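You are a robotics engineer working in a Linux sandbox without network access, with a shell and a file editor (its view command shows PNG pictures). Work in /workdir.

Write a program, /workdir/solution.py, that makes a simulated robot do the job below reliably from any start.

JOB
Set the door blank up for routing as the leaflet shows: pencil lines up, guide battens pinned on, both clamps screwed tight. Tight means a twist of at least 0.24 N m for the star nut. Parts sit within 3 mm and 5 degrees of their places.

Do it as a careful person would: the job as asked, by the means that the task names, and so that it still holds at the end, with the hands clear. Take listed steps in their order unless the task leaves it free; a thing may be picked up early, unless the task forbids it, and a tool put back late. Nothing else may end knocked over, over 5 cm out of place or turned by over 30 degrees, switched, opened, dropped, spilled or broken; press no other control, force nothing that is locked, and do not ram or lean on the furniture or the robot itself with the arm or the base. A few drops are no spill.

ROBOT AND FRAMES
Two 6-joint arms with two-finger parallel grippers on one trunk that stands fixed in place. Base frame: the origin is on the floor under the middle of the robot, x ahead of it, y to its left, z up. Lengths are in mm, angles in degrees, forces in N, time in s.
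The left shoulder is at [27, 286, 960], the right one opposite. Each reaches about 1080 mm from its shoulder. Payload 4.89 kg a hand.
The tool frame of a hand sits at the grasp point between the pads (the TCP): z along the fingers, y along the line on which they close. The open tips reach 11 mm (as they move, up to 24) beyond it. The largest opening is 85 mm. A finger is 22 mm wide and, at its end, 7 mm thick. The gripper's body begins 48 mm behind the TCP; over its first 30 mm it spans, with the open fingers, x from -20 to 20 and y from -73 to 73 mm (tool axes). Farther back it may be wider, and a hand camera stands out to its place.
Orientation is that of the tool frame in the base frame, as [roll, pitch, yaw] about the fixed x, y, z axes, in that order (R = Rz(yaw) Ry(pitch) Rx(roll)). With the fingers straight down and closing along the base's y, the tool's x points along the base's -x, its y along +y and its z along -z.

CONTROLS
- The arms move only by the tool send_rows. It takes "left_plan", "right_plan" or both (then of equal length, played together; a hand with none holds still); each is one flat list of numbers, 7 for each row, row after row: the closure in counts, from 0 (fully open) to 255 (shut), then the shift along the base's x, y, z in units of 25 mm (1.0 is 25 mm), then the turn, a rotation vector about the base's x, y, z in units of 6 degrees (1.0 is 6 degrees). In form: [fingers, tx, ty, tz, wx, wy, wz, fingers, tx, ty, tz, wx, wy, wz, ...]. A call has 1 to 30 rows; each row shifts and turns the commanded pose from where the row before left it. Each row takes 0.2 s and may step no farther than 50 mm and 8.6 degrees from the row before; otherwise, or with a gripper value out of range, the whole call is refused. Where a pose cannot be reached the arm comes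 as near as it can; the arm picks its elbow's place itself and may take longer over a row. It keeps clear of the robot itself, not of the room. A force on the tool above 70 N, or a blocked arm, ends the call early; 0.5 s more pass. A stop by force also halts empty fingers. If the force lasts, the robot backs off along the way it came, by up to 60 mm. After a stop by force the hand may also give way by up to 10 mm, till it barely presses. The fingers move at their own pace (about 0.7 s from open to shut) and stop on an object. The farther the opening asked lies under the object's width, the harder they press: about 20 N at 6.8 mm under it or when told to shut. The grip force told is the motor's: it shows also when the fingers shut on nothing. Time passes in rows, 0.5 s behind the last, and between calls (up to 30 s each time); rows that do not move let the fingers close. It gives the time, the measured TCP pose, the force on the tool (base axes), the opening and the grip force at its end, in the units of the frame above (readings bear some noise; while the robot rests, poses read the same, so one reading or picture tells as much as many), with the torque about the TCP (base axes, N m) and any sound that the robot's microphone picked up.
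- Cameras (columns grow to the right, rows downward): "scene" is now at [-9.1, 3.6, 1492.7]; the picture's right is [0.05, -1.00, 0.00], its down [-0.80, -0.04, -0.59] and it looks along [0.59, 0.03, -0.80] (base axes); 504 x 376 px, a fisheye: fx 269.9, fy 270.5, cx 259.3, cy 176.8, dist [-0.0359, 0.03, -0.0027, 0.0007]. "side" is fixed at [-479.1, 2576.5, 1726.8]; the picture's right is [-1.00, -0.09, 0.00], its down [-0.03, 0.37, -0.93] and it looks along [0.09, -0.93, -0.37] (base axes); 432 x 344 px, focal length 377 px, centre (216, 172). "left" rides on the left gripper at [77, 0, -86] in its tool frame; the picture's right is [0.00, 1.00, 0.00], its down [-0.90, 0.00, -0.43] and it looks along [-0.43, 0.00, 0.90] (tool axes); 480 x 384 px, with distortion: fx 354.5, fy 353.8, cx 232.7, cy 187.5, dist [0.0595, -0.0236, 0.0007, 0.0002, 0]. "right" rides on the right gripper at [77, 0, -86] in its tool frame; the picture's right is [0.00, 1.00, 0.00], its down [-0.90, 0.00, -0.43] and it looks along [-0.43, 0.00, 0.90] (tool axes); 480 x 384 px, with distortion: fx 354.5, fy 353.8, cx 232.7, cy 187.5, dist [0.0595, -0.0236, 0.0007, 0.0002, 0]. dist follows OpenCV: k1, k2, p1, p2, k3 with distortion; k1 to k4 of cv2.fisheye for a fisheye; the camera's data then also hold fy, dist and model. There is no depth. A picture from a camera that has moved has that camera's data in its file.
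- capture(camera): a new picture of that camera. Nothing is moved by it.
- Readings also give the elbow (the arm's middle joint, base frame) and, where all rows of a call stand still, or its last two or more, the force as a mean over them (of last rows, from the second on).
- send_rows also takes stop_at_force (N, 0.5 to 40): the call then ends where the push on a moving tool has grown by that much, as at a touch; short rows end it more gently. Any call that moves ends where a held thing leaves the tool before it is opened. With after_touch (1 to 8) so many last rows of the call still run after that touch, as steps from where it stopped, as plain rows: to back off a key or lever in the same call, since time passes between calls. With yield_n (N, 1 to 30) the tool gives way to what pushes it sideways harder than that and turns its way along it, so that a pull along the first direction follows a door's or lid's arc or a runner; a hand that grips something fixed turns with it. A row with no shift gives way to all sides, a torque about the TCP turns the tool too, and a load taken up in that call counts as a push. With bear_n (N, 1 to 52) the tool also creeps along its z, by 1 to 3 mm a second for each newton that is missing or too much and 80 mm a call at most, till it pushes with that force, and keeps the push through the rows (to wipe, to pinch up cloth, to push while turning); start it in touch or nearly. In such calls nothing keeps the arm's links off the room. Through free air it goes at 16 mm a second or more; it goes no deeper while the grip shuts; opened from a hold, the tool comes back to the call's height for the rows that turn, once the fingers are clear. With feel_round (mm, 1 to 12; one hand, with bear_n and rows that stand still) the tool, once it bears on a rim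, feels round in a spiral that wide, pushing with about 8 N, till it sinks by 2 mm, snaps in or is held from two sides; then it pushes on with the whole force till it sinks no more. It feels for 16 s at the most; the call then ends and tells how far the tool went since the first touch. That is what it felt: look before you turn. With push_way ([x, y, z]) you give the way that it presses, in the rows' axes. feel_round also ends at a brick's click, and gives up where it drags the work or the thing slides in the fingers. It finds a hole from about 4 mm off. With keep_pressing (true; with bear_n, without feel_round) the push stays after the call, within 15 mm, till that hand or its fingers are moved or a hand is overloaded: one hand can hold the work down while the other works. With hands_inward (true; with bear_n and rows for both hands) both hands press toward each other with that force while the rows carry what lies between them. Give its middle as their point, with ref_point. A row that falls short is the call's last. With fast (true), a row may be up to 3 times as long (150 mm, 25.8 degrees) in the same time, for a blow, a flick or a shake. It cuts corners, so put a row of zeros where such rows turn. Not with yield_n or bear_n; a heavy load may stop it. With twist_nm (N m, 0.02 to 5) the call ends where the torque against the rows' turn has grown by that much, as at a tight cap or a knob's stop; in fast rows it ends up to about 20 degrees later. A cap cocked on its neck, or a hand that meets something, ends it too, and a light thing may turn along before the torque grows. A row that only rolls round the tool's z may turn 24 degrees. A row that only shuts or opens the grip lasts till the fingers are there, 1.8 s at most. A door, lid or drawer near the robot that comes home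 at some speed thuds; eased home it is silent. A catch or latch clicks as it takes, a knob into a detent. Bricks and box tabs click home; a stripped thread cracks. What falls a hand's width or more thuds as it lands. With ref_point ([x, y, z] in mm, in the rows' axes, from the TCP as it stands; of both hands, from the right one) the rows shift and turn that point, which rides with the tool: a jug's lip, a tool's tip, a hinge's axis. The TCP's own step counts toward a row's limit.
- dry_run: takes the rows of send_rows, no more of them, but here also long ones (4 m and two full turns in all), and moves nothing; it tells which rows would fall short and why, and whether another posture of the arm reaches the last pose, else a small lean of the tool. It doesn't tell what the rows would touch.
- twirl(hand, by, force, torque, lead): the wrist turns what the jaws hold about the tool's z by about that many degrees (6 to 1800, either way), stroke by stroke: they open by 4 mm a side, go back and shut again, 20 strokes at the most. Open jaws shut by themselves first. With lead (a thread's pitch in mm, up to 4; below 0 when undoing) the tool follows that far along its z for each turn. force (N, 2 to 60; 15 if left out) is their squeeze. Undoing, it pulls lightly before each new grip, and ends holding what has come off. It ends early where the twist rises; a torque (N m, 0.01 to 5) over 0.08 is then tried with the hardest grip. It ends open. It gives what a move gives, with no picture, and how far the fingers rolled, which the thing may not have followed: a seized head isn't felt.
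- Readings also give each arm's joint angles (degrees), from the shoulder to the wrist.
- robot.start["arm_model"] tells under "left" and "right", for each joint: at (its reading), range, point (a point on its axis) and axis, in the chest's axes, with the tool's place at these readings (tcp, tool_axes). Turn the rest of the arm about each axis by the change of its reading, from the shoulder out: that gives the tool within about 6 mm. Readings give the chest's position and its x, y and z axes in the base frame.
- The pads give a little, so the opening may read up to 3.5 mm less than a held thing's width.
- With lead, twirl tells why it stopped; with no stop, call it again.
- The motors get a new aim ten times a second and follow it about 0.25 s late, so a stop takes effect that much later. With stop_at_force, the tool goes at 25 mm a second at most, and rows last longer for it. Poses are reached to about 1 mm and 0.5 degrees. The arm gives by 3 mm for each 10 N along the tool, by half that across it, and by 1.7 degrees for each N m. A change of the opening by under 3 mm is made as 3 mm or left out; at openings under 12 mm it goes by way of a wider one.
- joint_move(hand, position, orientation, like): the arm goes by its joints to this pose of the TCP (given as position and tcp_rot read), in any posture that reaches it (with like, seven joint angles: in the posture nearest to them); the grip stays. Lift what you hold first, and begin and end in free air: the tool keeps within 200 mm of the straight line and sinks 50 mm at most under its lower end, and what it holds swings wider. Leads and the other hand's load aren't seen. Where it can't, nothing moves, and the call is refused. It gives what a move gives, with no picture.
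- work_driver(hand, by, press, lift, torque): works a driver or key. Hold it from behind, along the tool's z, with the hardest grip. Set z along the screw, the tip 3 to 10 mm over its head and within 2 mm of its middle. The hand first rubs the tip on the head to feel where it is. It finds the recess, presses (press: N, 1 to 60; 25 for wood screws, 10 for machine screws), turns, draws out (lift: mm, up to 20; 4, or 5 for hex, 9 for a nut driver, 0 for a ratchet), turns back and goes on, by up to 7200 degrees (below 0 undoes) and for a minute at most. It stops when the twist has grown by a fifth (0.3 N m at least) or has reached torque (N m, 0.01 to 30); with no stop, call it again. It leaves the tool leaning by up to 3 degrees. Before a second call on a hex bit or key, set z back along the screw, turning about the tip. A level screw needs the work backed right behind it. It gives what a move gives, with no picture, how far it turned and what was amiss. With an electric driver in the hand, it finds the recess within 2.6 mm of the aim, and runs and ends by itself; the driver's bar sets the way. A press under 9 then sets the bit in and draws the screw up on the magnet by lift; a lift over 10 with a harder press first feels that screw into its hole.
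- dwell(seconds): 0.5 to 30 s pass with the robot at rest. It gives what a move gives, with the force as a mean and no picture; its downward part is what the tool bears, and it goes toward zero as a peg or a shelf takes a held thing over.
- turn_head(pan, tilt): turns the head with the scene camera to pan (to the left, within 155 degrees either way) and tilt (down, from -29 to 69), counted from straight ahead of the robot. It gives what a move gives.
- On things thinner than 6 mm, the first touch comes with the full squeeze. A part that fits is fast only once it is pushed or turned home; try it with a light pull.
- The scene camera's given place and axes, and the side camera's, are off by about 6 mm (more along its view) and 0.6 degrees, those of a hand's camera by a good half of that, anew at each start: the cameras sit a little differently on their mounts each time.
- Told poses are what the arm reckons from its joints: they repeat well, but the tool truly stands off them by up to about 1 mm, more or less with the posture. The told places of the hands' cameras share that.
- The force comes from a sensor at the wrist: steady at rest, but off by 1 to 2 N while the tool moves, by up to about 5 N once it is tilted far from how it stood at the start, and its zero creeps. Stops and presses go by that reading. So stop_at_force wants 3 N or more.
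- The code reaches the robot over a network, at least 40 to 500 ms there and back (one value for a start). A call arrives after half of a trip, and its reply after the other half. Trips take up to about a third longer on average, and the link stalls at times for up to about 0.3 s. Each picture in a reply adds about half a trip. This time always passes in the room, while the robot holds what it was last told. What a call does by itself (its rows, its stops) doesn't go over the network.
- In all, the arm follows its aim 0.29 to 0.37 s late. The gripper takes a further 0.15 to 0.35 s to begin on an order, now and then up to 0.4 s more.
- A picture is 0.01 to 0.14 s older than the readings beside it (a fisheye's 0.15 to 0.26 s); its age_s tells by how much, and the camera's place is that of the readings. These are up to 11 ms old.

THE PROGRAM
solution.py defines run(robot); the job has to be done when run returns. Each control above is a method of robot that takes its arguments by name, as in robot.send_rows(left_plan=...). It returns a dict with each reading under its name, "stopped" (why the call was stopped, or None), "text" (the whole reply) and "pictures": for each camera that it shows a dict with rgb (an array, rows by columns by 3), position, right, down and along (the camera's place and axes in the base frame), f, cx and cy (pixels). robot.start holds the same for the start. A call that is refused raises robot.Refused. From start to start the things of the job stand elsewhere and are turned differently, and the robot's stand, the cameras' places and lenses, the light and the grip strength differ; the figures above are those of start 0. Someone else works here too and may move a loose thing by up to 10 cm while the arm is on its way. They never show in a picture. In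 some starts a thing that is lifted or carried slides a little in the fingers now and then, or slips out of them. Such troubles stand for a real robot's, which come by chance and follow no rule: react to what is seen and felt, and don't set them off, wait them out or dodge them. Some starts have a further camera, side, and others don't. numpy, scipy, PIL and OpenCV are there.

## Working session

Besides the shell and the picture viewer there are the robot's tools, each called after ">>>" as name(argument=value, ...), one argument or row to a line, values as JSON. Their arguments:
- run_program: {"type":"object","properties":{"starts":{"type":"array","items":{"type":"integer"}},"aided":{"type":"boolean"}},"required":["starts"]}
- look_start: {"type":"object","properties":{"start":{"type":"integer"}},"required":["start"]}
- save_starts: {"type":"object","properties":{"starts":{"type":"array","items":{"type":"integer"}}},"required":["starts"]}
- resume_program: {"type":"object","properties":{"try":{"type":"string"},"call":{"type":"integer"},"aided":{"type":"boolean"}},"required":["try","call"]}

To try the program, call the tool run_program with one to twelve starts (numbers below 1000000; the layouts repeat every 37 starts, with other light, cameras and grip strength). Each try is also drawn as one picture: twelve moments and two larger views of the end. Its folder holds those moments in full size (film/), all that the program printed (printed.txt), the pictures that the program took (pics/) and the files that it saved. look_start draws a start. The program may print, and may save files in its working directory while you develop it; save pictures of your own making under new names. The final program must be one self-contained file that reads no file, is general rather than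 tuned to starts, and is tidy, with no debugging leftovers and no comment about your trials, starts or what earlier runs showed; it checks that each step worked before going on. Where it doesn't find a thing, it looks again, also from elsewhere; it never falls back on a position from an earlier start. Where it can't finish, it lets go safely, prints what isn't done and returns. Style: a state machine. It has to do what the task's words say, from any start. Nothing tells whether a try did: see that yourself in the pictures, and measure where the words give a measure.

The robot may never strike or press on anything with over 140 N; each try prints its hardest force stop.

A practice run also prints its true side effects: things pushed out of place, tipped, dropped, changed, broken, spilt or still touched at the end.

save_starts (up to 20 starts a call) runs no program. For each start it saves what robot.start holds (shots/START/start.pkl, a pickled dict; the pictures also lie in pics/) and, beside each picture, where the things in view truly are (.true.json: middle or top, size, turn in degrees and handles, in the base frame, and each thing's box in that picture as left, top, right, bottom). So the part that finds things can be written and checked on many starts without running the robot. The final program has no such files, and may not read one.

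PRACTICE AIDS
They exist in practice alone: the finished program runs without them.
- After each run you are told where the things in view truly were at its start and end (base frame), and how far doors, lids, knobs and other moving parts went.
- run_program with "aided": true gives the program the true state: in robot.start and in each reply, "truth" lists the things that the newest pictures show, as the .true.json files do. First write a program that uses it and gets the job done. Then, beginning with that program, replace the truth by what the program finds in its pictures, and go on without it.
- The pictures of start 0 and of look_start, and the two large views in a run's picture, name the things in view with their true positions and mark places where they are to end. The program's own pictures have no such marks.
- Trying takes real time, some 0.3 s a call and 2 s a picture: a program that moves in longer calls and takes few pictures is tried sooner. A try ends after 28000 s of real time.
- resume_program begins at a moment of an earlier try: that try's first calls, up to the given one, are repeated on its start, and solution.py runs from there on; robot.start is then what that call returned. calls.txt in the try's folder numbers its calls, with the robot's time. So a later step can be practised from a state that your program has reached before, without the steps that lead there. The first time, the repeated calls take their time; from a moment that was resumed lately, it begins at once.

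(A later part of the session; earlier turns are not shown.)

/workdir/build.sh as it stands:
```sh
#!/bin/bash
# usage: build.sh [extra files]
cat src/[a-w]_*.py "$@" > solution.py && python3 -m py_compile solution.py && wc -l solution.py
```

>>> resume_program(
  try="029_start146",
  call=325,
  aided=true,
)

```text
start 146: the program ran to its end; ended at 1076 s after 168 calls; force stops 0; side effects: none; picture: runs/032_start146/film.png
truly, at the start (base frame, mm): door blank middle [865.0, 256.0, 768.0], turned 4.0 degrees; guide pin middle [754.0, 479.0, 747.0], turned 50.0 degrees; guide pin middle [630.0, 237.0, 747.0], turned 153.0 degrees; backing strip middle [659.0, 79.0, 749.0], turned -89.0 degrees; long guide batten middle [926.0, -269.0, 748.0], turned 5.0 degrees; short guide batten middle [886.0, -381.0, 748.0], turned -82.0 degrees; clamp bar middle [937.0, -560.0, 746.0], turned -10.0 degrees; backing strip middle [664.0, -175.0, 749.0], turned -89.0 degrees; long guide batten middle [832.0, -324.0, 748.0], turned -2.0 degrees; short guide batten middle [893.0, -489.0, 748.0], turned -98.0 degrees; clamp bar middle [768.0, -555.0, 746.0], turned -174.0 degrees; star nut middle [737.0, -489.0, 750.0], turned -7.0 degrees; star nut middle [700.0, -411.0, 750.0], turned 55.0 degrees; guide pin block middle [670.0, 315.0, 751.0], turned -90.0 degrees
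truly, at the end (base frame, mm): door blank middle [840.0, -40.0, 779.0], turned 90.0 degrees; guide pin middle [913.0, 68.0, 795.0], turned 120.0 degrees; guide pin middle [767.0, -148.0, 795.0], turned 82.0 degrees; guide pin middle [767.0, 68.0, 795.0], turned 57.0 degrees; backing strip middle [783.0, -40.0, 764.0], turned -90.0 degrees; long guide batten middle [767.0, -40.0, 793.0], turned 90.0 degrees; short guide batten middle [840.0, -148.0, 793.0], turned -90.0 degrees; clamp bar middle [937.0, -560.0, 746.0], turned -10.0 degrees; backing strip middle [897.0, -40.0, 764.0], turned -90.0 degrees; long guide batten middle [913.0, -40.0, 793.0], turned 90.0 degrees; short guide batten middle [840.0, 68.0, 793.0], turned -90.0 degrees; clamp bar middle [768.0, -555.0, 746.0], turned -174.0 degrees; star nut middle [737.0, -489.0, 750.0], turned -7.0 degrees; star nut middle [700.0, -411.0, 750.0], turned 55.0 degrees
Not done: 2 x clamp bar
Not done: 2 x star nut
seated 11 calls 493 real 649 [] caught 0
```

```bash
cd /workdir && cut -c1-700 runs/032_start146/log.txt | head -30; sed -n 1,200p src/d_parts.py | grep -n "patch" ; grep -n "def hides" -A18 src/*.py
```

```text
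[choose@326] left guide pin at (952.2, 54.2, 747.4; yaw 73.21, lean 90.00) 0 [-4.79 8. -22. ] cost 18.1 None; [approach] guide pin at (952.2, 54.2, 747.4; yaw 73.21, lean 90.00) [0. 0. 0.] [-4.79 8. -30. ] 0; [shove] at [0.8 0.2 -0.3][0.09 -0.11 -0.4 ] [0.9 0.9 -0.1]; shoved 0 12 120 True 125.18 [1. 0.7 -0.5]; 
[choose@333] left guide pin at (962.3, 174.4, 747.4; yaw 85.21, lean 90.00) 0 [85.21 -38. 0. ] cost 2.0 (-73.0, 108.0, 46.0; yaw 0.00, lean 0.00); [approach] #0; [check] #1; #2; SIGHT guide pin 0 (951.6, 61.7, 747.4; yaw 86.78, lean 90.00) [0.61]; 
[choose@339] left guide pin at (951.6, 61.7, 747.4; yaw 86.78, lean 90.00) 0 [-3.22 8. -30. ] cost 21.6 None; [approach] guide pin at (951.6, 61.7, 747.4; yaw 86.78, lean 90.00) [0. 0. 0.] [-3.22 8. -30. ] 0; [shove] at [0.6 0.5 0.3][-0.01 -0.1 0.02] [1.1 0.9 -0.4]; shoved 0 0 100 True 102.17 [0.7 0.9 -0.6]; 
[choose@346] left guide pin at (957.1, 159.2, 747.4; yaw 86.78, lean 90.00) 0 [86.78 -52. 0. ] cost 5.2 (-73.0, 108.0, 46.0; yaw 0.00, lean 0.00); [approach] #3; [check] #4; #5; SIGHT guide pin 0 (951.7, 64.3, 747.5; yaw 93.27, lean 90.00) [0.79]; 
[choose@352] left guide pin at (951.7, 64.3, 747.5; yaw 93.27, lean 90.00) 0 [-8.73 8. -30. ] cost 26.2 None; [approach] #6; guide pin at (952.1, 64.4, 747.5; yaw 94.12, lean 90.00) [0. 0. 0.] [-7.88 8. -30. ] 0; [shove] at [0.8 0. 0.2][-0.38 0.15 0.03] [0.6 1.7 -0.4]; shoved 0 -12 100 True 104.17 [1. 1.2 -0.5]; 
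[choose@361] left guide pin at (965.8, 163.1, 747.5; yaw 82.12, lean 90.00) 0 [-7.88 8. 0. ] cost 5.7 None; [approach] #7; [check] #8; #9; SIGHT guide pin 0 (949.3, 62.9, 747.5; yaw 79.14, lean 90.00) [0.49]; #10; #11; SIGHT guide pin 0 (950.8, 67.5, 747.4; yaw 93.89, lean 90.00) [0.76]; 
[choose@371] left guide pin at (950.8, 67.5, 747.4; yaw 93.89, lean 90.00) 0 [3.89 -0. -38. ] cost 36.6 None; [approach] #12; guide pin at (951.3, 67.2, 747.5; yaw 94.42, lean 90.00) [0. 0. 0.] [-7.58 8. -30. ] 0; [shove] at [0.5 0.3 0.7][-0.08 0.11 -0.03] [1.1 0.9 -0.1]; shoved 0 -12 100 True 104.14 [0.8 0.6 -0.4]; 
[choose@380] left guide pin at (964.4, 165.9, 747.5; yaw 82.42, lean 90.00) 0 [-7.58 8. 0. ] cost 6.0 None; [approach] #13; [check] #14; #15; SIGHT guide pin 0 (951.8, 71.3, 747.4; yaw 96.00, lean 90.00) [0.73]; 
[choose@386] left guide pin at (951.8, 71.3, 747.4; yaw 96.00, lean 90.00) 0 [-6. 8. -30.] cost 29.4 None; [approach] #16; guide pin at (951.7, 70.8, 747.3; yaw 95.78, lean 90.00) [0. 0. 0.] [-6.22 8. -30. ] 0; [shove] at [0.1 -0. -0. ][-0.08 0.21 0.2 ] [0.9 1.1 0.1]; shoved 0 -12 80 True 84.24 [0.8 0.4 -0.4]; 
[choose@395] left guide pin at (960.4, 150.0, 747.3; yaw 83.78, lean 90.00) 0 [-6.22 8. 0. ] cost 6.7 None; [approach] #17; [check] #18; #19; SIGHT guide pin 0 (951.2, 83.0, 747.4; yaw 95.37, lean 90.00) [0.86]; 
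[choose@401] left guide pin at (951.2, 83.0, 747.4; yaw 95.37, lean 90.00) 0 [5.37 -0. -32. ] cost 34.6 None; [approach] #20; #21; guide pin at (951.7, 83.5, 747.5; yaw 95.16, lean 90.00) [-0.31 0.76 -0. ] [5.16 -0. -32. ] 0; [shove] at [-0.6 0.5 -0.5][0.11 -0.09 0.04] [0.7 1.2 0.1]; shoved 180 0 60 False 32.58 [0.5 1.6 2.3]; 
[choose@411] left guide pin at (954.2, 55.5, 747.5; yaw 95.16, lean 90.00) 0 [-6.84 8. -30. ] cost 27.9 None; [approach] guide pin at (954.2, 55.5, 747.5; yaw 95.16, lean 90.00) [0. 0. 0.] [-6.84 8. -30. ] 0; [shove] at [-0.2 -0.4 -0. ][0.18 -0.12 0.07] [1.3 1.2 0. ]; shoved 0 -12 100 True 105.54 [0.7 0.7 -0.5]; 
[choose@417] left guide pin at (966.2, 155.8, 747.5; yaw 83.16, lean 90.00) 0 [-6.84 8. -0. ] cost 5.7 None; [approach] #22; [check] #23; #24; SIGHT guide pin 0 (954.9, 64.8, 747.4; yaw 96.30, lean 90.00) [0.75]; 
[choose@423] left guide pin at (954.9, 64.8, 747.4; yaw 96.30, lean 90.00) 0 [-5.7 8. -30. ] cost 27.1 None; [approach] #25; guide pin at (954.9, 64.7, 747.4; yaw 97.03, lean 90.00) [0. 0. 0.] [-4.97 8. -30. ] 0; [shove] at [0.2 -0.4 0.2][-0.02 -0.2 -0.13] [0.7 1.1 -0.1]; shoved 0 -12 100 True 105.08 [0.9 1.1 -0.3]; 
[choose@432] left guide pin at (963.7, 164.9, 747.4; yaw 85.03, lean 90.00) 0 [85.03 -45. 0. ] cost 1.2 (-73.0, 108.0, 46.0; yaw 0.00, lean 0.00); [approach] #26; [check] #27; #28; SIGHT guide pin 0 (955.4, 75.2, 747.4; yaw 96.32, lean 90.00) [0.67]; 
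[choose@438] left guide pin at (955.4, 75.2, 747.4; yaw 96.32, lean 90.00) 0 [-5.68 8. -22. ] cost 27.9 None; [approach] #29; guide pin at (955.7, 74.8, 747.4; yaw 96.69, lean 90.00) [0. 0. 0.] [-5.31 8. -22. ] 0; [shove] at [-0.3 0.1 -0.2][-0.29 0.13 0.37] [0.4 0.6 -0.1]; shoved 0 -12 80 True 84.10 [0.6 0.6 -0.3]; 
[choose@447] left guide pin at (963.1, 154.0, 747.4; yaw 84.69, lean 90.00) 0 [-5.31 8. -0. ] cost 5.7 None; [approach] #30; [check] #31; #32; SIGHT guide pin 0 (957.1, 88.9, 747.5; yaw 98.33, lean 90.00) [0.75]; 
[choose@453] left guide pin at (957.1, 88.9, 747.5; yaw 98.33, lean 90.00) 0 [8.33 15. -0. ] cost 9.2 None; [approach] #33; guide pin at (957.3, 88.5, 747.4; yaw 98.43, lean 90.00) [0. 0. 0.] [8.43 15. -0. ] 32; [grasp] at [0. -0.4 -0.1][0.01 -0.1 0.17]; width 14.10 [-0.3 0.2 1. ]; [lay_down] 
[choose@465] left guide pin at (665.9, 79.8, 747.5; yaw 90.00, lean 90.00) 0 [90. -45. -0.] cost 0.2 (-73.0, 108.0, 46.0; yaw 0.00, lean 0.00); [approach] #34; #35; guide pin at (666.6, 79.5, 747.5; yaw 89.02, lean 90.00) [-0.14 -0.17 -0.01] [89.02 -45. 0. ] 32; [grasp] at [0.1 0.2 0.3][-0. -0.28 0.36]; width 13.70 [0.8 1.7 0.2]; [carry] [insert] #36; in hand [0.1 -0. -0.1][0.28 -0.04 0. ] 0.90; jig [0. -0.1 -0. ][0. 0. -0.01] 0.93; 0 True [0.1 0.1 -0.6][-0.16 -0.21 -0.22] [0.5 0.9 1.3]; #37; in hand [0.1 -0. 0. ][-0. -0.39 0. ] 0.98; miss [0.04 0.01 -0.62] [0.48 0.07 -0.48]; [release] [push_home] pushed True [-0.34 -0.98 -1. ] [0.1 1.1 7.5]; [check] #38; #39; SIGHT guide pin 0 [0. -0. -0.4]
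[choose@492] [park] [report]
133:        self.patch = np.vstack(tops or [box_skin(*[(-radius / 3, radius / 3)] * 2, (low + 4, high - 2), 2.0)])
src/c_view.py:137:    def hides(self, pose, points, eye, grow=-0.15):
src/c_view.py-138-        """Which points the solids, grown by so much, hide from the eye."""
src/c_view.py-139-        points, eye = pose.local(points), pose.local(eye)
src/c_view.py-140-        ray = eye - points
src/c_view.py-141-        ray[np.abs(ray) < 1e-9] = 1e-9
src/c_view.py-142-        spans = []
src/c_view.py-143-        for low, high in self.boxes:
src/c_view.py-144-            a, b = (low - grow - points) / ray, (high + grow - points) / ray
src/c_view.py-145-            spans.append((np.minimum(a, b).max(1), np.maximum(a, b).min(1)))
src/c_view.py-146-        for middle, zs, radius in self.rods:
src/c_view.py-147-            offset, length = points[:, :2] - middle, (ray[:, :2] ** 2).sum(1)
src/c_view.py-148-            nearest = -(offset * ray[:, :2]).sum(1) / length
src/c_view.py-149-            half = np.sqrt(np.maximum(nearest ** 2 - ((offset ** 2).sum(1) - (radius + grow) ** 2) / length, 0))
src/c_view.py-150-            a, b = (zs[0] - grow - points[:, 2]) / ray[:, 2], (zs[1] + grow - points[:, 2]) / ray[:, 2]
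src/c_view.py-151-            spans.append((np.maximum(nearest - half, np.minimum(a, b)), np.minimum(nearest + half, np.maximum(a, b))))
src/c_view.py-152-        return np.any([(near < far) & (far > 0) & (near < 1) for near, far in spans] + [np.zeros(len(ray), bool)], 0)
src/c_view.py-153-
src/c_view.py-154-
src/c_view.py-155-def rectangle(half_x, half_y):
```

```bash
cd /workdir && ./build.sh src/x_exp.py && timeout 560 python3 t26.py 2>&1 | cut -c1-400
```

```text
2191 solution.py
runs/014_start6 4s ~long:r c4.6 t8 s0 o42 | short:r c6.0 t0 s0 o30 | ~pin:l c4.1 t0 s0 o24 | ~pin:r c5.1 t8 s0 o24 | ~nut:r c2.0 t0 s0 o52
runs/014_start11 3s ~pin:l c5.5 t0 s0 o58 | ~pin:l c5.6 t0 s0 o25 | ~nut:r c2.0 t0 s0 o52 | ~nut:r c2.7 t15 s0 o52
runs/014_start33 5s long:r c6.0 t30 s0 o42 | >90/0/100short:r c7.5 t30 s0 o0 | ~nut:r c2.0 t0 s0 o52
runs/014_start40 16s >90/0/60short:r c6.8 t30 s0 o0 | ~pin:l c4.7 t8 s0 o24 | ~pin:l c7.6 t-8 s0 o32 | ~nut:r c2.0 t0 s0 o52
runs/014_start42 9s ~long:r c6.8 t-8 s-7 o32 | >0/0/120long:l c13.7 t15 s-20 o0 | ~long:r c6.1 t0 s0 o42 | pin:l c4.7 t-38 s0 o20 | ~nut:r c2.0 t0 s0 o52
runs/014_start49 12s >90/0/80short:r c7.5 t30 s0 o0 | ~pin:l c4.4 t15 s0 o32 | ~pin:l c8.4 t8 s0 o25 | ~nut:r c2.0 t0 s0 o52 | ~nut:r c2.2 t8 s0 o52
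runs/014_start54 7s ~long:r c5.1 t8 s0 o42 | ~short:r c6.7 t-8 s-7 o32 | ~short:r c7.4 t15 s-7 o32 | ~pin:l c5.4 t0 s0 o32 | ~pin:l c6.7 t-8 s0 o32 | ~nut:r c2.0 t0 s0 o52
runs/014_start59 11s ~pin:r c4.2 t0 s0 o24 | ~pin:l c5.2 t0 s0 o20 | ~pin:l c6.9 t8 s0 o32 | ~pin:l c8.0 t0 s0 o32 | ~nut:r c2.1 t0 s0 o52
runs/014_start61 14s ~pin:l c2.3 t0 s0 o32 | ~pin:r c8.7 t0 s0 o25 | ~nut:r c2.0 t0 s0 o52 | ~nut:r c2.9 t-15 s0 o52
runs/014_start66 16s ~pin:l c3.3 t15 s0 o25 | ~pin:l c6.7 t-8 s0 o17 | ~pin:r c8.0 t15 s0 o32 | ~nut:r c2.0 t0 s0 o52 | ~nut:r c2.2 t8 s0 o52
```

```bash
cd /workdir && cat mkfinal.py && cat src/x_exp.py && cat src/a_core.py src/b_arm.py
```

```text
import ast,glob,re
src=''.join(open(f).read() for f in sorted(glob.glob('src/[a-w]_*.py')))
lines=src.split('\n'); drop=set()
for n in ast.walk(ast.parse(src)):
    if isinstance(n,ast.Expr) and isinstance(n.value,ast.Call) and getattr(n.value.func,'id','')=='note': drop|=set(range(n.lineno-1,n.end_lineno))
out='\n'.join(l for i,l in enumerate(lines) if i not in drop)
out=re.sub(r'\n{4,}','\n\n\n',out).strip('\n')+'\n'
ast.parse(out); assert not re.search(r'\b(note|off|KNAME|traceback)\(',out)
open('final.py','w').write(out); print(len(out.split('\n')),'lines; longest',max(map(len,out.split('\n'))))


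import pickle,time,traceback
SHOTS=[]; CALLS=[0]; LOG=[]
np.set_printoptions(precision=2,suppress=True,linewidth=170)
def _dev_look(self,tag=''):
    r=self.robot.capture(camera=self.hand); p=dict(r['pictures'][self.hand]); v=View(p,self)
    p.update(tag=tag or STATE[0],cam=self.hand,tcp=(self.pose.p,self.pose.R),opening=self.opening,truth=r.get('truth'),mount=(self.mount.p,self.mount.R),job=snapshot(JOB[0])); del p['rgb']
    SHOTS.append(p); v.index=len(SHOTS)-1; v.truth=r.get('truth'); note('#%d'%v.index)
    return v
Arm.look=_dev_look
STATE=['']; JOB=[None]; SNAPS={}
KINDS={k.name+'*'*i:p for k in ORDER+(BLOCK,REST) for i,p in enumerate(k.postures)}; KNAME={p:n for n,p in KINDS.items()}
pk=lambda p: None if p is None else (p.p,p.R)
def snapshot(j):
    b=j.bench
    return dict(table=b.table,wall=b.wall,front=b.front,jig=pk(b.jig),jigs={h:pk(p) for h,p in j.jigs.items()},mounts={h:pk(a.mount) for h,a in j.arms.items()},held=pk(j.held),
      things=[(KNAME[t.kind],pk(t.pose),None if t.seat is None else t.kind.seats.index(t.seat)) for t in b.things],kind=j.move and KNAME[j.move.thing.kind])
def restore(j,d,maps):
    b=j.bench; b.table,b.wall,b.front,b.jig=d['table'],d['wall'],d['front'],Pose(*d['jig']); j.jigs={h:Pose(*p) for h,p in d['jigs'].items()}
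    for h,a in j.arms.items(): a.mount=Pose(*d['mounts'][h])
    b.things=[]
    for n,p,s in d['things']:
        t=Thing(KINDS[n],Pose(*p)); t.seat=None if s is None else t.kind.seats[s]; b.things.append(t)
    b.clutter,b.backdrop=maps[0].astype(np.float32),maps[1]
def note(*a):
    if len(a)==1 and hasattr(Job,str(a[0])):
        STATE[0]=a[0]
        if a[0]=='choose': SNAPS[CALLS[0]]=snapshot(JOB[0])
        LOG.append('\n[%s@%d]'%(a[0],CALLS[0]) if a[0]=='choose' else '[%s]'%a[0]); return
    LOG.append(' '.join('%.2f'%x if isinstance(x,float) else str(x) for x in a)+';')
def off(a,b): return '%s%s'%((a.p-b.p).round(1),to_rotvec(a.R@b.R.T).round(2))
class Counted:
    def __init__(s,r): s._r=r
    def __getattr__(s,n):
        f=getattr(s._r,n)
        if n in('start','Refused'): return f
        def g(**k): CALLS[0]+=1; return f(**k)
        return g
_init=Job.__init__
def _dev_init(self,robot): _init(self,robot); JOB[0]=self
Job.__init__=_dev_init
RESUME=[None]; SEATED=[None]; MORE=[1]
_choose=Job.choose
def choose(self):
    if SEATED[0] is not None and sum(t.seat is not None for t in self.bench.things)>=SEATED[0]+MORE[0]: return self.park
    return _choose(self)
Job.choose=choose
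_jrun=Job.run
def _dev_run(self,state):
    if RESUME[0] is None: return _jrun(self,state)
    import zlib,base64
    call,d,maps=pickle.loads(zlib.decompress(base64.b85decode(RESUME[0][min(RESUME[0],key=lambda t:abs(t-self.robot.start['clock']))]))); restore(self,d,maps); CALLS[0]=call
    r=self.robot.dwell(seconds=0.5)
    for a in self.arms.values(): a.reply=r; a.asked=a.opening
    self.arm=max(self.arms.values(),key=lambda a:norm(a.pose.p-PARKED[a.hand].p))
    SEATED[0]=sum(t.seat is not None for t in self.bench.things)
    _jrun(self,self.choose)
Job.run=_dev_run
_run=run
def run(robot):
    t0=time.time()
    try: _run(Counted(robot))
    except Exception: print(traceback.format_exc()[-900:])
    finally:
        b=JOB[0].bench; import zlib
        pickle.dump(SHOTS,open('shots.pkl','wb')); open('snaps.pkl','wb').write(zlib.compress(pickle.dumps((SNAPS,(b.clutter.astype(np.int16),b.backdrop)))))
        import re
        text=re.sub(r'\[ +','[',re.sub(r' +',' ',' '.join(LOG))); open('log.txt','w').write(text)
        print('seated',sum(t.seat is not None for t in b.things),'calls',CALLS[0],'real %.0f'%(time.time()-t0),[l[8:60] for l in LOG if l.startswith('SETBACK')][:8],'caught',sum(l.startswith('CAUGHT') for l in LOG))
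import copy
import itertools
from collections import Counter, defaultdict
from functools import cached_property, lru_cache

import cv2
import numpy as np
from scipy.spatial.transform import Rotation

# ---------------------------------------------------------------- geometry

HANDS = ("left", "right")
UP = np.array([0.0, 0.0, 1.0])


def turn(axis, degrees):
    """Rotation matrix about the x, y or z axis."""
    c, s = np.cos(np.radians(degrees)), np.sin(np.radians(degrees))
    i, j = {"x": (1, 2), "y": (2, 0), "z": (0, 1)}[axis]
    m = np.eye(3)
    m[i, i], m[i, j], m[j, i], m[j, j] = c, -s, s, c
    return m


def from_rotvec(degrees):
    return cv2.Rodrigues(np.radians(np.asarray(degrees, float)))[0]


def to_rotvec(matrix):
    return Rotation.from_matrix(matrix).as_rotvec(degrees=True)


def wrap(degrees, period=360.0):
    return (degrees + period / 2) % period - period / 2


def norm(v):
    return np.linalg.norm(v, axis=-1)


def unit(v):
    return v / norm(v)[..., None]


def cross(a, b):
    return np.array([a[1] * b[2] - a[2] * b[1], a[2] * b[0] - a[0] * b[2], a[0] * b[1] - a[1] * b[0]])


class Pose:
    """A rigid transform: position p (mm) and rotation R."""

    def __init__(self, p=(0, 0, 0), R=None):
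        self.p = np.array(p, float)
        self.R = np.eye(3) if R is None else np.array(R, float)

    def __mul__(self, other):
        return Pose(self.p + self.R @ other.p, self.R @ other.R)

    def __call__(self, points):
        return np.asarray(points, float) @ self.R.T + self.p

    def inv(self):
        return Pose(-self.R.T @ self.p, self.R.T)

    def local(self, points):
        return (np.asarray(points, float) - self.p) @ self.R

    def moved(self, shift):
        return Pose(self.p + shift, self.R)

    def raised(self, height):
        return self.moved(UP * height)

    def at_height(self, z):
        return self.raised(z - self.p[2])

    def nudged(self, change):
        """Shifted (mm) and turned (degrees) in its own axes."""
        return self * Pose(change[:3], from_rotvec(change[3:6]))

    @property
    def yaw(self):
        return float(np.degrees(np.arctan2(self.R[1, 0], self.R[0, 0])))

    @property
    def lean(self):
        return float(np.degrees(np.arccos(np.clip(self.R[2, 2], -1, 1))))

    def __repr__(self):
        return "(%.1f, %.1f, %.1f; yaw %.2f, lean %.2f)" % (*self.p, self.yaw, self.lean)


def flat(x, y, z, yaw=0.0):
    return Pose((x, y, z), turn("z", yaw))


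def box_skin(xs, ys, zs, spacing):
    """Points on the faces of a box."""
    axes = [np.linspace(a, b, max(2, int(np.ceil(abs(b - a) / spacing)) + 1)) for a, b in (xs, ys, zs)]
    points = np.stack(np.meshgrid(*axes, indexing="ij"), -1).reshape(-1, 3)
    return points[((points == points[0]) | (points == points[-1])).any(1)]


# ---------------------------------------------------------------- the robot's build

DOWN = np.diag([-1.0, 1.0, -1.0])
MOUNT = Pose((77, 0, -86.4), turn("y", -25.5) @ turn("z", 90))
SHOULDERS = {"left": np.array([60.0, 420.0, 960.0]), "right": np.array([60.0, -420.0, 960.0])}
ROLL_LIMIT = 170.0
LINK_RADIUS = 70.0


def hand_pose(point, yaw=0.0, tilt=0.0, skew=0.0):
    """Fingers down, turned by yaw, leaning away from the camera by tilt and along the closing line by skew."""
    return Pose(point, turn("z", yaw) @ turn("y", -tilt) @ turn("x", skew) @ DOWN)


def stance(tool):
    """Yaw, tilt and skew of a tool pose."""
    return Rotation.from_matrix(tool.R @ DOWN).as_euler("ZYX", degrees=True) * [1, -1, 1]


def tip_reach(opening):
    """How far the fingertips stand beyond the TCP at an opening."""
    return np.sqrt(57.5 ** 2 - (opening / 2 - 5.7) ** 2) - 32.8


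def posture(hand, tool):
    """Inverse kinematics: reach to spare (mm), wrist roll (degrees) and the places of the wrist's joints."""
    side = 1.0 if hand == "left" else -1.0
    base, z = SHOULDERS[hand], tool.R[:, 2]
    wrist = tool.p - 242.0 * z
    w = wrist - base
    heading = np.arctan2(w[1], w[0]) + side * np.arcsin(min(1.0, 134.0 / np.hypot(w[0], w[1])))
    inward = side * np.array([np.sin(heading), -np.cos(heading), 0.0])
    link = side * unit(cross(inward, z))
    knuckle = wrist - 100.0 * link
    fore = knuckle - 127.0 * inward
    roll = np.degrees(np.arctan2(link @ tool.R[:, 1], -link @ tool.R[:, 0]))
    return 817.0 - norm(fore - base), -roll, np.array([fore, knuckle, wrist])


@lru_cache(maxsize=None)
def hand_skin(opening):
    """Points on the fingers and on the rest of the hand, in the tool's frame."""
    tip, y = tip_reach(opening), opening / 2
    finger = np.vstack([box_skin((-11, 11), (y, y + 7.5), (tip - 7, tip), 2.5),
                        box_skin((-11, 11), (y, y + 13.5), (tip - 38, tip - 6), 4.0)])
    links = np.vstack([box_skin((-15, 15), (y, y + 28), (tip - 50, tip - 39), 9.0),
                       box_skin((-17, 17), (y, min(y + 40, 75)), (tip - 70, tip - 50), 12.0),
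                       box_skin((-19, 19), (0, 75), (-92, tip - 70), 14.0)])
    body = np.vstack([box_skin((-20, 20), (-25, 25), (-70, -48), 14.0), box_skin((-36, 36), (-36, 36), (-200, -100), 18.0),
                      box_skin((62, 100), (-13, 13), (-114, -82), 13.0), box_skin((-57, -35), (-16, 16), (-120, -80), 14.0)])
    return np.vstack([finger, finger * [1, -1, 1]]), np.vstack([links, links * [1, -1, 1], body])


ANY_OPENING = np.vstack([part for opening in (0, 28, 56, 85) for part in hand_skin(opening)])


def finger_pieces(opening):
    """Convex pieces that enclose the finger on the tool's +y side."""
    tip, y = tip_reach(opening), opening / 2
    profile = ((0, 11, 0, 7.5), (5, 11, 0, 8), (7, 11, 0, 13.5), (35, 11, 0, 14), (42, 15, 0, 30), (56, 19, -0.4 * y, 38),
               (80, 20, -0.7 * y, 52))
    rims = [[(x, y + side, tip - up) for x in (-half, half) for side in (inner, outer)]
            for up, half, inner, outer in profile]
    return [np.array(a + b) for a, b in zip(rims, rims[1:])]


def sweep(hand, start, goal, step, turn_step=7.5):
    """Poses on the straight way from start to goal, easing in and out, turning the way that the wrist allows."""
    a, b = stance(start), stance(goal)
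    change = b - a
    roll_change = posture(hand, goal)[1] - posture(hand, start)[1]
    change[0] = wrap(change[0] - roll_change) + roll_change
    rows = max(norm(goal.p - start.p) / step, np.abs(change).sum() / turn_step)
    weights = np.r_[0.5, np.ones(int(np.ceil(rows - 1))), 0.5] if rows > 0.5 else np.ones(1)
    return [hand_pose(start.p + t * (goal.p - start.p), *(a + t * change)) for t in np.cumsum(weights) / weights.sum()]


def rows_along(hand, way, step):
    return [tool for start, goal in zip(way, way[1:]) for tool in sweep(hand, start, goal, step)]


def without_repeats(way):
    return way[:1] + [b for a, b in zip(way, way[1:]) if norm(b.p - a.p) > 0.01 or np.abs(b.R - a.R).max() > 1e-4]


class Arm:
    """One arm with its latest readings; turns waypoints into rows."""

    def __init__(self, robot, hand):
        self.robot, self.hand = robot, hand
        self.reply = robot.start
        self.asked = self.opening
        self.mount = MOUNT

    @property
    def pose(self):
        angles = self.reply[self.hand + "_tcp_rot"]
        return Pose(self.reply[self.hand + "_position"], Rotation.from_euler("xyz", angles, degrees=True).as_matrix())

    @property
    def opening(self):
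        return self.reply[self.hand + "_gripper_width"]

    @property
    def force(self):
        return np.array(self.reply[self.hand + "_contact_force"], float)

    def send(self, poses, **options):
        """Plays one row for each pose; tells whether all of them ran and took the arm there."""
        counts = float(np.clip((85.0 - self.asked) * 3.0, 0, 255))
        last = self.pose
        for first in range(0, len(poses), 30):
            plan = []
            for pose in poses[first:first + 30]:
                plan += [counts, *(pose.p - last.p) / 25.0, *to_rotvec(pose.R @ last.R.T) / 6.0]
                last = pose
            self.reply = self.robot.send_rows(**{self.hand + "_plan": [float(v) for v in plan]}, **options)
            if self.reply["stopped"] or norm(self.pose.p - last.p) > 6 or norm(to_rotvec(self.pose.R @ last.R.T)) > 4:
                return False
        return True

    def go(self, *waypoints, step=40.0, **options):
        return self.send(rows_along(self.hand, (self.pose,) + waypoints, step) + [waypoints[-1]], **options)

    def grip(self, opening):
        self.asked = opening
        self.send([self.pose] * 2)

    def look(self):
        return View(self.robot.capture(camera=self.hand)["pictures"][self.hand], self)
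```

```bash
cd /workdir && cat src/c_view.py src/d_parts.py
```

```text
# ---------------------------------------------------------------- pictures and model fitting
class View:
    """A hand camera's picture, with the pose of the tool and the camera."""

    def __init__(self, picture, arm):
        self.rgb = picture["rgb"].astype(np.float32)
        self.height, self.width = self.rgb.shape[:2]
        self.K = np.array([[picture["f"], 0, picture["cx"]], [0, picture["fy"], picture["cy"]], [0, 0, 1.0]])
        self.dist = np.array(picture["dist"], float)
        self.tone = cv2.GaussianBlur(np.log(self.rgb + 20.0), (0, 0), 0.6)
        self.level = cv2.GaussianBlur(self.rgb, (0, 0), 0.6)
        u, _, vt = np.linalg.svd(np.array([picture["right"], picture["down"], picture["along"]], float).T)
        self.tool = Pose(arm.pose.p, u @ vt @ MOUNT.R.T)
        self.hand, self.opening = arm.hand, arm.opening
        self.remount(arm.mount)

    def remount(self, mount):
        self.camera = self.tool * mount
        pieces = [self.tool(piece * [1, side, 1]) for side in (-1, 1) for piece in finger_pieces(self.opening)]
        self.hidden = self.silhouette(pieces, 3)

    def silhouette(self, hulls, grow):
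        """The pixels that these convex solids cover, widened by so many."""
        mask = np.zeros((self.height, self.width), np.uint8)
        for hull in hulls:
            cv2.fillConvexPoly(mask, cv2.convexHull(self.project(hull).round().astype(np.int32)), 1)
        return cv2.dilate(mask, np.ones((2 * grow + 1,) * 2, np.uint8)) > 0

    @cached_property
    def colours(self):
        """Masks of the table and of the parts' colours, told from the table's own hue and brightness."""
        logs = np.log(cv2.GaussianBlur(self.rgb, (0, 0), 1.0) + 6.0)
        tones = np.dstack([logs[..., 0] - logs[..., 1], logs[..., 1] - logs[..., 2], logs[..., 1]])
        brown = (tones[..., 0] > tones[..., 1]) & (tones[..., 0] > 0.2) & ~self.hidden
        table = np.median(tones[brown], 0) if brown.mean() > 0.05 else (0.5, 0.3, np.median(tones[..., 2]) - 0.9)
        red, yellow, light = np.moveaxis(tones - table, 2, 0)
        blue = red + yellow + tones[..., 0] + tones[..., 1] < -1.12
        wood = ((yellow - red > 0.2) & (yellow > -0.1) & (light > -0.1)) | ((light > 0.6) & ~blue)
        dark = (red < -0.18) & ((yellow < -0.08) | (light < -0.5)) & ~blue & (light < 0.45)
        return {"table": (np.abs(red) < 0.2) & (np.abs(yellow) < 0.2) & (light < 0.6),
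                "wood": wood, "blue": blue, "dark": dark, "any": wood | blue | dark}

    def project(self, points, camera=None):
        q, k = (camera or self.camera).local(points), self.dist
        x, y = q[..., 0] / np.maximum(q[..., 2], 1.0), q[..., 1] / np.maximum(q[..., 2], 1.0)
        r2 = np.minimum(x * x + y * y, 1.2)
        gain = 1 + r2 * (k[0] + r2 * (k[1] + r2 * k[4]))
        a = x * gain + 2 * k[2] * x * y + k[3] * (r2 + 2 * np.minimum(x * x, 1.2))
        b = y * gain + 2 * k[3] * x * y + k[2] * (r2 + 2 * np.minimum(y * y, 1.2))
        return np.clip(np.stack([a * self.K[0, 0] + self.K[0, 2], b * self.K[1, 1] + self.K[1, 2]], -1), -3e3, 3e3)

    def on_level(self, pixels, z):
        """Where the rays through these pixels meet the height z."""
        pixels = np.asarray(pixels, float).reshape(-1, 1, 2)
        rays = np.c_[cv2.undistortPoints(pixels, self.K, self.dist).reshape(-1, 2), np.ones(len(pixels))] @ self.camera.R.T
        return self.camera.p + rays * ((z - self.camera.p[2]) / np.minimum(rays[:, 2], -1e-3))[:, None]

    def inside(self, pixels, margin=2):
        u, v = pixels[..., 0], pixels[..., 1]
        return (u > margin) & (v > margin) & (u < self.width - 1 - margin) & (v < self.height - 1 - margin)

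    def shows(self, pixels, margin=2):
        ok = self.inside(pixels, margin)
        at = np.where(ok[..., None], pixels, 0).round().astype(int)
        return ok & ~self.hidden[at[..., 1], at[..., 0]]


def sample(image, pixels):
    grid = np.asarray(pixels, np.float32).reshape(len(pixels), -1, 2)
    values = cv2.remap(image, grid[..., 0], grid[..., 1], cv2.INTER_LINEAR, borderMode=cv2.BORDER_REPLICATE)
    return values.reshape(pixels.shape[:-1] + image.shape[2:])


class Shape:
    """A model: solid boxes and upright rods, and the edges that pictures show of it."""

    def __init__(self):
        self.boxes, self.rods, self.flanks = [], [], []
        self.points, self.tangents = np.zeros((0, 3)), np.zeros((0, 3))

    def add_edge(self, points, tangents):
        self.points = np.vstack([self.points, points])
        self.tangents = np.vstack([self.tangents, np.broadcast_to(tangents, points.shape)])

    def line(self, a, b, spacing=3.0):
        a, b = np.array(a, float), np.array(b, float)
        count = max(3, int(norm(b - a) / spacing))
        self.add_edge(a + np.linspace(0, 1, count + 2)[1:-1, None] * (b - a), unit(b - a))

    def outline(self, corners, z, spacing=3.0):
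        for a, b in zip(corners, corners[1:] + corners[:1]):
            self.line((*a, z), (*b, z), spacing)

    def ring(self, x, y, z, radius, count=16):
        t = np.arange(count) * 2 * np.pi / count
        points = np.c_[x + radius * np.cos(t), y + radius * np.sin(t), np.full(count, z)]
        self.add_edge(points, unit(np.roll(points, -1, 0) - np.roll(points, 1, 0)))

    def prism(self, corners, height, spacing=3.0):
        self.outline(corners, height, spacing)
        self.outline(corners, 0, 2 * spacing)
        for corner in corners:
            self.line((*corner, 0), (*corner, height), spacing)

    def solid(self, xs, ys, zs):
        self.boxes.append(np.sort([xs, ys, zs], axis=1).astype(float).T)

    def rod(self, x, y, zs, radius):
        self.rods.append((np.array([x, y], float), zs, radius))

    def flank(self, x, y, zs, radii):
        """An upright cylinder or cone, of which pictures show the two sides."""
        heights = np.arange(zs[0] + 0.5, zs[1], 1.0)
        self.flanks.append((np.array([x, y], float), heights, np.interp(heights, zs, radii), np.diff(radii)[0] / np.diff(zs)[0]))

    def edges(self, eye):
        """Edge points and tangents as seen from eye."""
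        points, tangents = [self.points], [self.tangents]
        for middle, heights, radii, slope in self.flanks:
            towards = eye[:2] - middle
            sine = np.clip((radii[0] + slope * (eye[2] - heights[0])) / max(norm(towards), 1e-6), -0.99, 0.99)
            for side in (-1, 1):
                outward = unit(sine * towards + side * np.sqrt(1 - sine ** 2) * towards[::-1] * [-1, 1])
                points.append(np.c_[middle + radii[:, None] * outward, heights])
                tangents.append(np.tile(unit(np.r_[slope * outward, 1.0]), (len(heights), 1)))
        return np.vstack(points), np.vstack(tangents)

    def hulls(self):
        """The corners of each solid."""
        t = np.arange(12) * np.pi / 6
        return ([np.array(list(itertools.product(*box.T))) for box in self.boxes]
                + [np.array([(*(middle + radius * np.array([np.cos(a), np.sin(a)])), z) for a in t for z in zs])
                   for middle, zs, radius in self.rods])

    def hides(self, pose, points, eye, grow=-0.15):
        """Which points the solids, grown by so much, hide from the eye."""
        points, eye = pose.local(points), pose.local(eye)
        ray = eye - points
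        ray[np.abs(ray) < 1e-9] = 1e-9
        spans = []
        for low, high in self.boxes:
            a, b = (low - grow - points) / ray, (high + grow - points) / ray
            spans.append((np.minimum(a, b).max(1), np.maximum(a, b).min(1)))
        for middle, zs, radius in self.rods:
            offset, length = points[:, :2] - middle, (ray[:, :2] ** 2).sum(1)
            nearest = -(offset * ray[:, :2]).sum(1) / length
            half = np.sqrt(np.maximum(nearest ** 2 - ((offset ** 2).sum(1) - (radius + grow) ** 2) / length, 0))
            a, b = (zs[0] - grow - points[:, 2]) / ray[:, 2], (zs[1] + grow - points[:, 2]) / ray[:, 2]
            spans.append((np.maximum(nearest - half, np.minimum(a, b)), np.minimum(nearest + half, np.maximum(a, b))))
        return np.any([(near < far) & (far > 0) & (near < 1) for near, far in spans] + [np.zeros(len(ray), bool)], 0)


def rectangle(half_x, half_y):
    return [(-half_x, -half_y), (half_x, -half_y), (half_x, half_y), (-half_x, half_y)]


class Trace:
    """The visible edge points of a shape in a view, with the picture's contrast across each of them."""

    STEP = 0.5

    def __init__(self, view, shape, pose, others=(), reach=4.0, masked=True):
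        eye = view.camera.p
        points, tangents = shape.edges(pose.local(eye))
        placed = pose(points)
        pixels = view.project(placed)
        along = view.project(pose(points + tangents)) - pixels
        length = norm(along)
        scale = view.K[0, 0] / norm(placed - eye)
        keep = (view.shows if masked else view.inside)(pixels) & (length > 0.25 * scale) & ~shape.hides(pose, placed, eye)
        for other, where in others:
            keep[keep] = ~other.hides(where, placed[keep], eye)
        self.view, self.points, self.pixels = view, points[keep], pixels[keep]
        self.count, self.lengthwise = int(keep.sum()), np.abs(tangents[keep, 0]) > 0.9999
        along = along[keep] / length[keep, None]
        self.normals = along[:, ::-1] * [1, -1]
        self.offsets = np.arange(-reach - 1, reach + 1.01, self.STEP)
        if self.count == 0:
            self.contrast = self.slope = np.zeros((0, len(self.offsets)))
            return
        grid = self.pixels[:, None] + self.offsets[:, None] * self.normals[:, None]
        self.contrast, self.slope = (
            np.linalg.norm(np.gradient(sum(sample(image, grid + t * along[:, None]) for t in (-1.2, 0, 1.2)) / 3,
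                                       self.STEP, axis=1), axis=2) * view.inside(grid, 0)
            for image in (view.tone, view.level))

    @property
    def clearness(self):
        """How clearly, on the whole, the picture has an edge near each point."""
        best = self.contrast.max(1)
        return (best / (best + 0.12)).sum() / (self.count + 10)

    def peaks(self, expected, width):
        """For each point the offset of the clearest edge near the expected one, and its weight."""
        c, s, rows = self.contrast, self.slope, np.arange(self.count)
        peak = (s[:, 1:-1] >= s[:, :-2]) & (s[:, 1:-1] > s[:, 2:])
        clear = c[:, 1:-1] / (c[:, 1:-1] + 0.12)
        merit = peak * clear * np.exp(-0.5 * ((self.offsets[1:-1] - expected[:, None]) / width) ** 2)
        best = merit.argmax(1) + 1
        a, b, d = s[rows, best - 1], s[rows, best], s[rows, best + 1]
        found = self.offsets[best] + self.STEP * np.clip(0.5 * (a - d) / np.minimum(a - 2 * b + d, -1e-6), -0.5, 0.5)
        return found, np.clip((c[rows, best] - 0.02) / 0.08, 0, 1) * (merit.max(1) > 0)

    def shift(self, pose, camera=None):
        """How far across the edges the points move in the picture when the shape stands at pose."""
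        return ((self.view.project(pose(self.points), camera) - self.pixels) * self.normals).sum(1)


def settle_edges(traces, shifts, x, spread, widths):
    """Robust least squares on parameters x with prior spreads about zero; shifts(x) gives each trace's edge shifts."""
    x, spread = x.copy(), np.asarray(spread, float)
    free = np.flatnonzero(spread > 0)
    base = np.concatenate(shifts(x))
    jacobian = np.stack([(np.concatenate(shifts(x + np.eye(len(x))[i] * 0.05)) - base) / 0.05 for i in free], 1)
    for width in widths:
        expected = shifts(x)
        found, weight = (np.concatenate(v) for v in zip(*[t.peaks(e, 1.5 * width) for t, e in zip(traces, expected)]))
        miss = found - np.concatenate(expected)
        for _ in range(2):
            w = weight / (1 + (miss / width) ** 2) ** 2 / 0.6 ** 2
            normal = jacobian.T @ (jacobian * w[:, None]) + np.diag(spread[free] ** -2.0)
            step = np.linalg.solve(normal, jacobian.T @ (w * miss) - x[free] / spread[free] ** 2)
            x[free] += step
            miss = miss - jacobian @ step
    return x, weight * (np.abs(miss) < 1.0)


def passes(reach):
    """Search widths (pixels) of the passes of a fit, from coarse to fine."""
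    return [(r, (r / 2.2, r / 3, r / 4)) for r in (reach * 0.55 ** k for k in range(5)) if r > 4] + [(3, (1.4, 1, 0.7, 0.5))]


def fit_pose(shape, pose, views, spread, others=(), reach=6.0, pivot=None):
    """The pose near the given one at which the shape's edges match the views, and the share of them that do.

    The spread tells how freely it may shift and turn, in its own axes or in those of a pivot. Edges along the
    shape's length and across it count alike, so that a long thing cannot match at a wrong place along itself."""
    pivot = pivot or pose
    x, attached = np.zeros(6), pivot.inv() * pose
    for width, widths in passes(reach):
        traces = [t for t in (Trace(view, shape, pivot.nudged(x) * attached, others, width) for view in views) if t.count]
        if sum(t.count for t in traces) < 15:
            return pose, 0.0
        x, matched = settle_edges(traces, lambda v: [t.shift(pivot.nudged(v) * attached) for t in traces], x, spread, widths)
    lengthwise = np.concatenate([t.lengthwise for t in traces])
    shares = [matched[group].mean() for group in (lengthwise, ~lengthwise) if group.sum() >= 8]
    return pivot.nudged(x) * attached, float(np.mean(shares)) * min(1.0, len(matched) / 40)


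# ---------------------------------------------------------------- the jig and its parts
# The jig's frame lies at the middle of its board's top, with the studs on its y axis.
# A part's frame lies at the middle of its underside, with x along its length; a pin's under its head.

BOARD = 15.0
SIGNS = (-1, 1)


def jig_shape():
    shape = Shape()
    shape.solid((-103.8, 103.8), (-194.8, 194.8), (-BOARD, 0))
    shape.outline(rectangle(103.8, 194.8), 0, 5.0)
    for b in SIGNS:
        for a in SIGNS:
            stop = (85.8, 120.8), (63.1, 120.8), (63.1, 133.8), (98.8, 133.8), (98.8, 98.1), (85.8, 98.1)
            shape.prism([(a * x, b * y) for x, y in stop], 41.5, 2.0)
            shape.solid((a * 63.1, a * 98.8), (b * 120.8, b * 133.8), (0, 41.5))
            shape.solid((a * 85.8, a * 98.8), (b * 98.1, b * 133.8), (0, 41.5))
            shape.ring(a * 88.2, b * 180.1, 0, 3.5, 8)
            shape.rod(a * 57, b * 70, (0, 10), 4.0)
        shape.prism([(x, b * 175 + y) for x, y in rectangle(21.9, 10.8)], 45.8, 2.0)
        shape.solid((-21.9, 21.9), (b * 164.2, b * 185.8), (0, 45.8))
        shape.rod(0, b * 146, (0, 74), 3.95)
        shape.flank(0, b * 146, (48, 70), (3.95, 3.95))
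        shape.ring(0, b * 146, 73.8, 3.15)
    return shape


def finger_shape(opening):
    """The sharp edges of the pads, in the tool's frame."""
    shape, tip = Shape(), tip_reach(opening) - 1.7
    for side in SIGNS:
        inner, outer = side * (opening / 2 - 0.5), side * (opening / 2 + 7.7)
        shape.line((9.64, inner, tip), (9.64, outer, tip), 0.8)
        shape.line((-6.6, inner, tip), (6.6, inner, tip), 0.7)
        shape.line((-9.64, inner, tip - 4), (-9.64, inner, tip - 25), 1.0)
        shape.line((9.64, outer, tip), (9.64, outer, tip - 5), 0.8)
    return shape


def slab(length, width, height, holes=(), radius=0.0):
    shape = Shape()
    shape.solid((-length / 2, length / 2), (-width / 2, width / 2), (0, height))
    shape.prism(rectangle(length / 2, width / 2), height, 3.0 if length > 100 else 2.0)
    for x, y in holes:
        shape.ring(x, y, height, radius, 24)
    return shape


def door_shape():
    shape = slab(240, 170, 12, rectangle(108, 73), 3.1)
    for a in SIGNS:
        shape.ring(a * 28, 0, 12, 17.8, 60)
    return shape


def batten_shape(length, laps_low):
    """A batten with a half lap and a hole at each end."""
    shape, end, shoulder = Shape(), length / 2, length / 2 - 24.8
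    shape.solid((-shoulder, shoulder), (-12, 12), (0, 16))
    shape.solid((-end, end), (-12, 12), (0, 8) if laps_low else (8, 16))
    shape.outline(rectangle(shoulder if laps_low else end, 12), 16, 3.0 if laps_low else 2.5)
    shape.outline(rectangle(end if laps_low else shoulder, 12), 0, 6.0)
    for a in SIGNS:
        shape.ring(a * (end - 12), 0, 8 if laps_low else 16, 3.6, 24)
        if laps_low:
            shape.outline([(a * (end - 12.4) + x, y) for x, y in rectangle(12.4, 12)], 8, 2.0)
    return shape


def edgewise_shape(length, lap_side):
    """A batten on its edge, with its underside toward -y."""
    shape, end, shoulder = Shape(), length / 2, length / 2 - 24.8
    shape.solid((-shoulder, shoulder), (-8, 8), (0, 24))
    shape.solid((-end, end), (0, 8 * lap_side), (0, 24))
    half = [(end, 8 * lap_side), (end, 0), (shoulder, 0), (shoulder, -8 * lap_side)]
    shape.prism(half + [(-x, y) for x, y in half[::-1]], 24, 2.0)
    return shape


def rest_shape():
    shape = Shape()
    shape.solid((-77, 77), (-10, 10), (0, 14))
    for a in SIGNS:
        shape.solid((a * 77, a * 92), (-55, 55), (0, 22))
        shape.prism([(a * 84.5 + x, y) for x, y in rectangle(7.5, 55)], 22)
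    return shape


def nut_shape(hub_up):
    shape, star = Shape(), (1, 10) if hub_up else (10, 19)
    shape.rod(0, 0, (0, 19), 9.0)
    shape.rod(0, 0, star, 14.0)
    for a in np.arange(6) * np.pi / 3:
        shape.rod(13.5 * np.cos(a), 13.5 * np.sin(a), star, 4.2)
    for z in (star[0] - 0.5, star[1] + 0.6):
        shape.ring(0, 0, z, 16.3 + 1.9 * np.cos(np.arange(72) * np.pi / 6), 72)
    for radius in (4.2, 9.0) if hub_up else ():
        shape.ring(0, 0, 20, radius, int(5 * radius))
    return shape


def pin_shape():
    shape = Shape()
    shape.rod(0, 0, (0, 12.5), 7.0)
    shape.rod(0, 0, (12.5, 14), 5.5)
    shape.rod(0, 0, (-21.5, 0), 3.0)
    shape.rod(0, 0, (-26, -21.5), 1.0)
    for zs, radii in (((0, 12.5), (7, 7)), ((-21.5, -0.5), (3, 3)), ((-26, -21.5), (1, 3))):
        shape.flank(0, 0, zs, radii)
    shape.ring(0, 0, 0, 7.0, 40)
    shape.ring(0, 0, 14, 5.5, 36)
    shape.ring(0, 0, -26, 1.0, 10)
    return shape


class Kind:
    """A kind of thing: its size as it lies, its model, its colour and, for the job's parts, where they belong.

    A part that has fallen over counts as a kind of its own, one of the postures of the proper kind."""

    def __init__(self, name, size, shape, colour, count=1, seats=(), period=180, lying=Pose()):
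        self.name, self.size, self.shape, self.colour = name, np.array(size, float), shape, colour
        self.count, self.seats, self.period, self.lying = count, list(seats), period, lying
        self.proper, self.postures, self.righted = self, [self], None
        self.rests = [flat(0, 0, 0, yaw) for yaw in {60: (0, 15, 30, 45), 180: (0,), 360: (0, 180)}[period]]
        self.corners = np.vstack(shape.hulls())
        self.skin = box_skin(*zip(self.corners.min(0), self.corners.max(0)), 12.0)
        tops = [box_skin(*zip(low[:2] + 4, high[:2] - 4), (high[2],) * 2, 5.0) for low, high in shape.boxes]
        _, (low, high), radius = max(shape.rods, key=lambda rod: rod[2], default=(0, (0, 0), 0))
        self.patch = np.vstack(tops or [box_skin(*[(-radius / 3, radius / 3)] * 2, (low + 4, high - 2), 2.0)])
        self.core = np.vstack([box_skin(*zip(hull.min(0) + 3.5, hull.max(0) - 3.5), 6.0) for hull in shape.hulls()[:2]])

    def tipped(self, axis, degrees):
        """Its pose when it is turned so far and set down on the origin."""
        corners = self.corners @ turn(axis, degrees).T
        return Pose((*-corners[:, :2].mean(0), -corners[:, 2].min()), turn(axis, degrees))

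    def add_posture(self, size, shape, period, righting):
        """A way to lie from which it has to be turned about an axis by so many degrees."""
        kind = Kind(self.name, size, shape, self.colour, self.count, period=period)
        kind.proper, kind.righted = self, kind.tipped(*righting)
        self.postures.append(kind)


JIG = Kind("jig", (207.6, 389.6, 0), jig_shape(), "wood")
STRIP = Kind("backing strip", (238, 56, 18), slab(238, 56, 18, [(-70, 0), (70, 0)], 4.75), "wood", 2,
             [flat(x, 0, 0, 90) for x in (57, -57)])
DOOR = Kind("door blank", (240, 170, 12), door_shape(), "wood", 1, [flat(0, 0, 18, 90)])
LONG = Kind("long batten", (240, 24, 16), batten_shape(240, True), "wood", 2, [flat(x, 0, 30, 90) for x in (73, -73)])
SHORT = Kind("short batten", (170, 24, 16), batten_shape(170, False), "wood", 2, [flat(0, y, 30) for y in (108, -108)])
PIN = Kind("guide pin", (40, 14, 14), pin_shape(), "blue", 4, [flat(x, y, 46) for x in (73, -73) for y in (-108, 108)],
           period=360, lying=Pose((0, 0, 7), turn("y", 90)))
BAR = Kind("clamp bar", (80, 24, 12), slab(80, 24, 12, [(0, 0)], 4.75), "blue", 2, [flat(0, y, 46, 90) for y in (146, -146)])
NUT = Kind("star nut", (34, 34, 20), nut_shape(False), "dark", 2, [flat(0, y, 58) for y in (146, -146)], period=60)
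BLOCK = Kind("pin block", (140, 40, 22), slab(140, 40, 22), "wood")
REST = Kind("door rest", (184, 110, 22), rest_shape(), "wood")
ORDER = (STRIP, DOOR, LONG, SHORT, PIN, BAR, NUT)

STRIP.add_posture((238, 18, 56), slab(238, 18, 56), 180, ("x", 45))
LONG.add_posture((240, 24, 16), batten_shape(240, False), 180, ("y", 180))
LONG.add_posture((240, 16, 24), edgewise_shape(240, -1), 360, ("x", 45))
SHORT.add_posture((170, 24, 16), batten_shape(170, True), 180, ("y", 180))
SHORT.add_posture((170, 16, 24), edgewise_shape(170, 1), 360, ("x", 45))
BAR.add_posture((80, 12, 24), slab(80, 12, 24), 180, ("x", 42))
NUT.add_posture((34, 34, 20), nut_shape(True), 60, ("y", -107))
NUT.rests += [flat(0, 0, 0, yaw) * NUT.tipped("y", 47) * spin for yaw in range(0, 360, 20) for spin in NUT.rests]


class Thing:
    """A thing on the bench. Support tells how well pictures match it; seat is its place in the jig, once it is there."""

    def __init__(self, kind, pose, support=0.0):
        self.kind, self.pose, self.support, self.seat = kind, pose, support, None

    def doubted(self, amount):
        return Thing(self.kind, self.pose, self.support - amount)

    @property
    def model(self):
        return self.kind.shape, self.pose

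    def __repr__(self):
        return "%s at %s" % (self.kind.name, self.pose)
```

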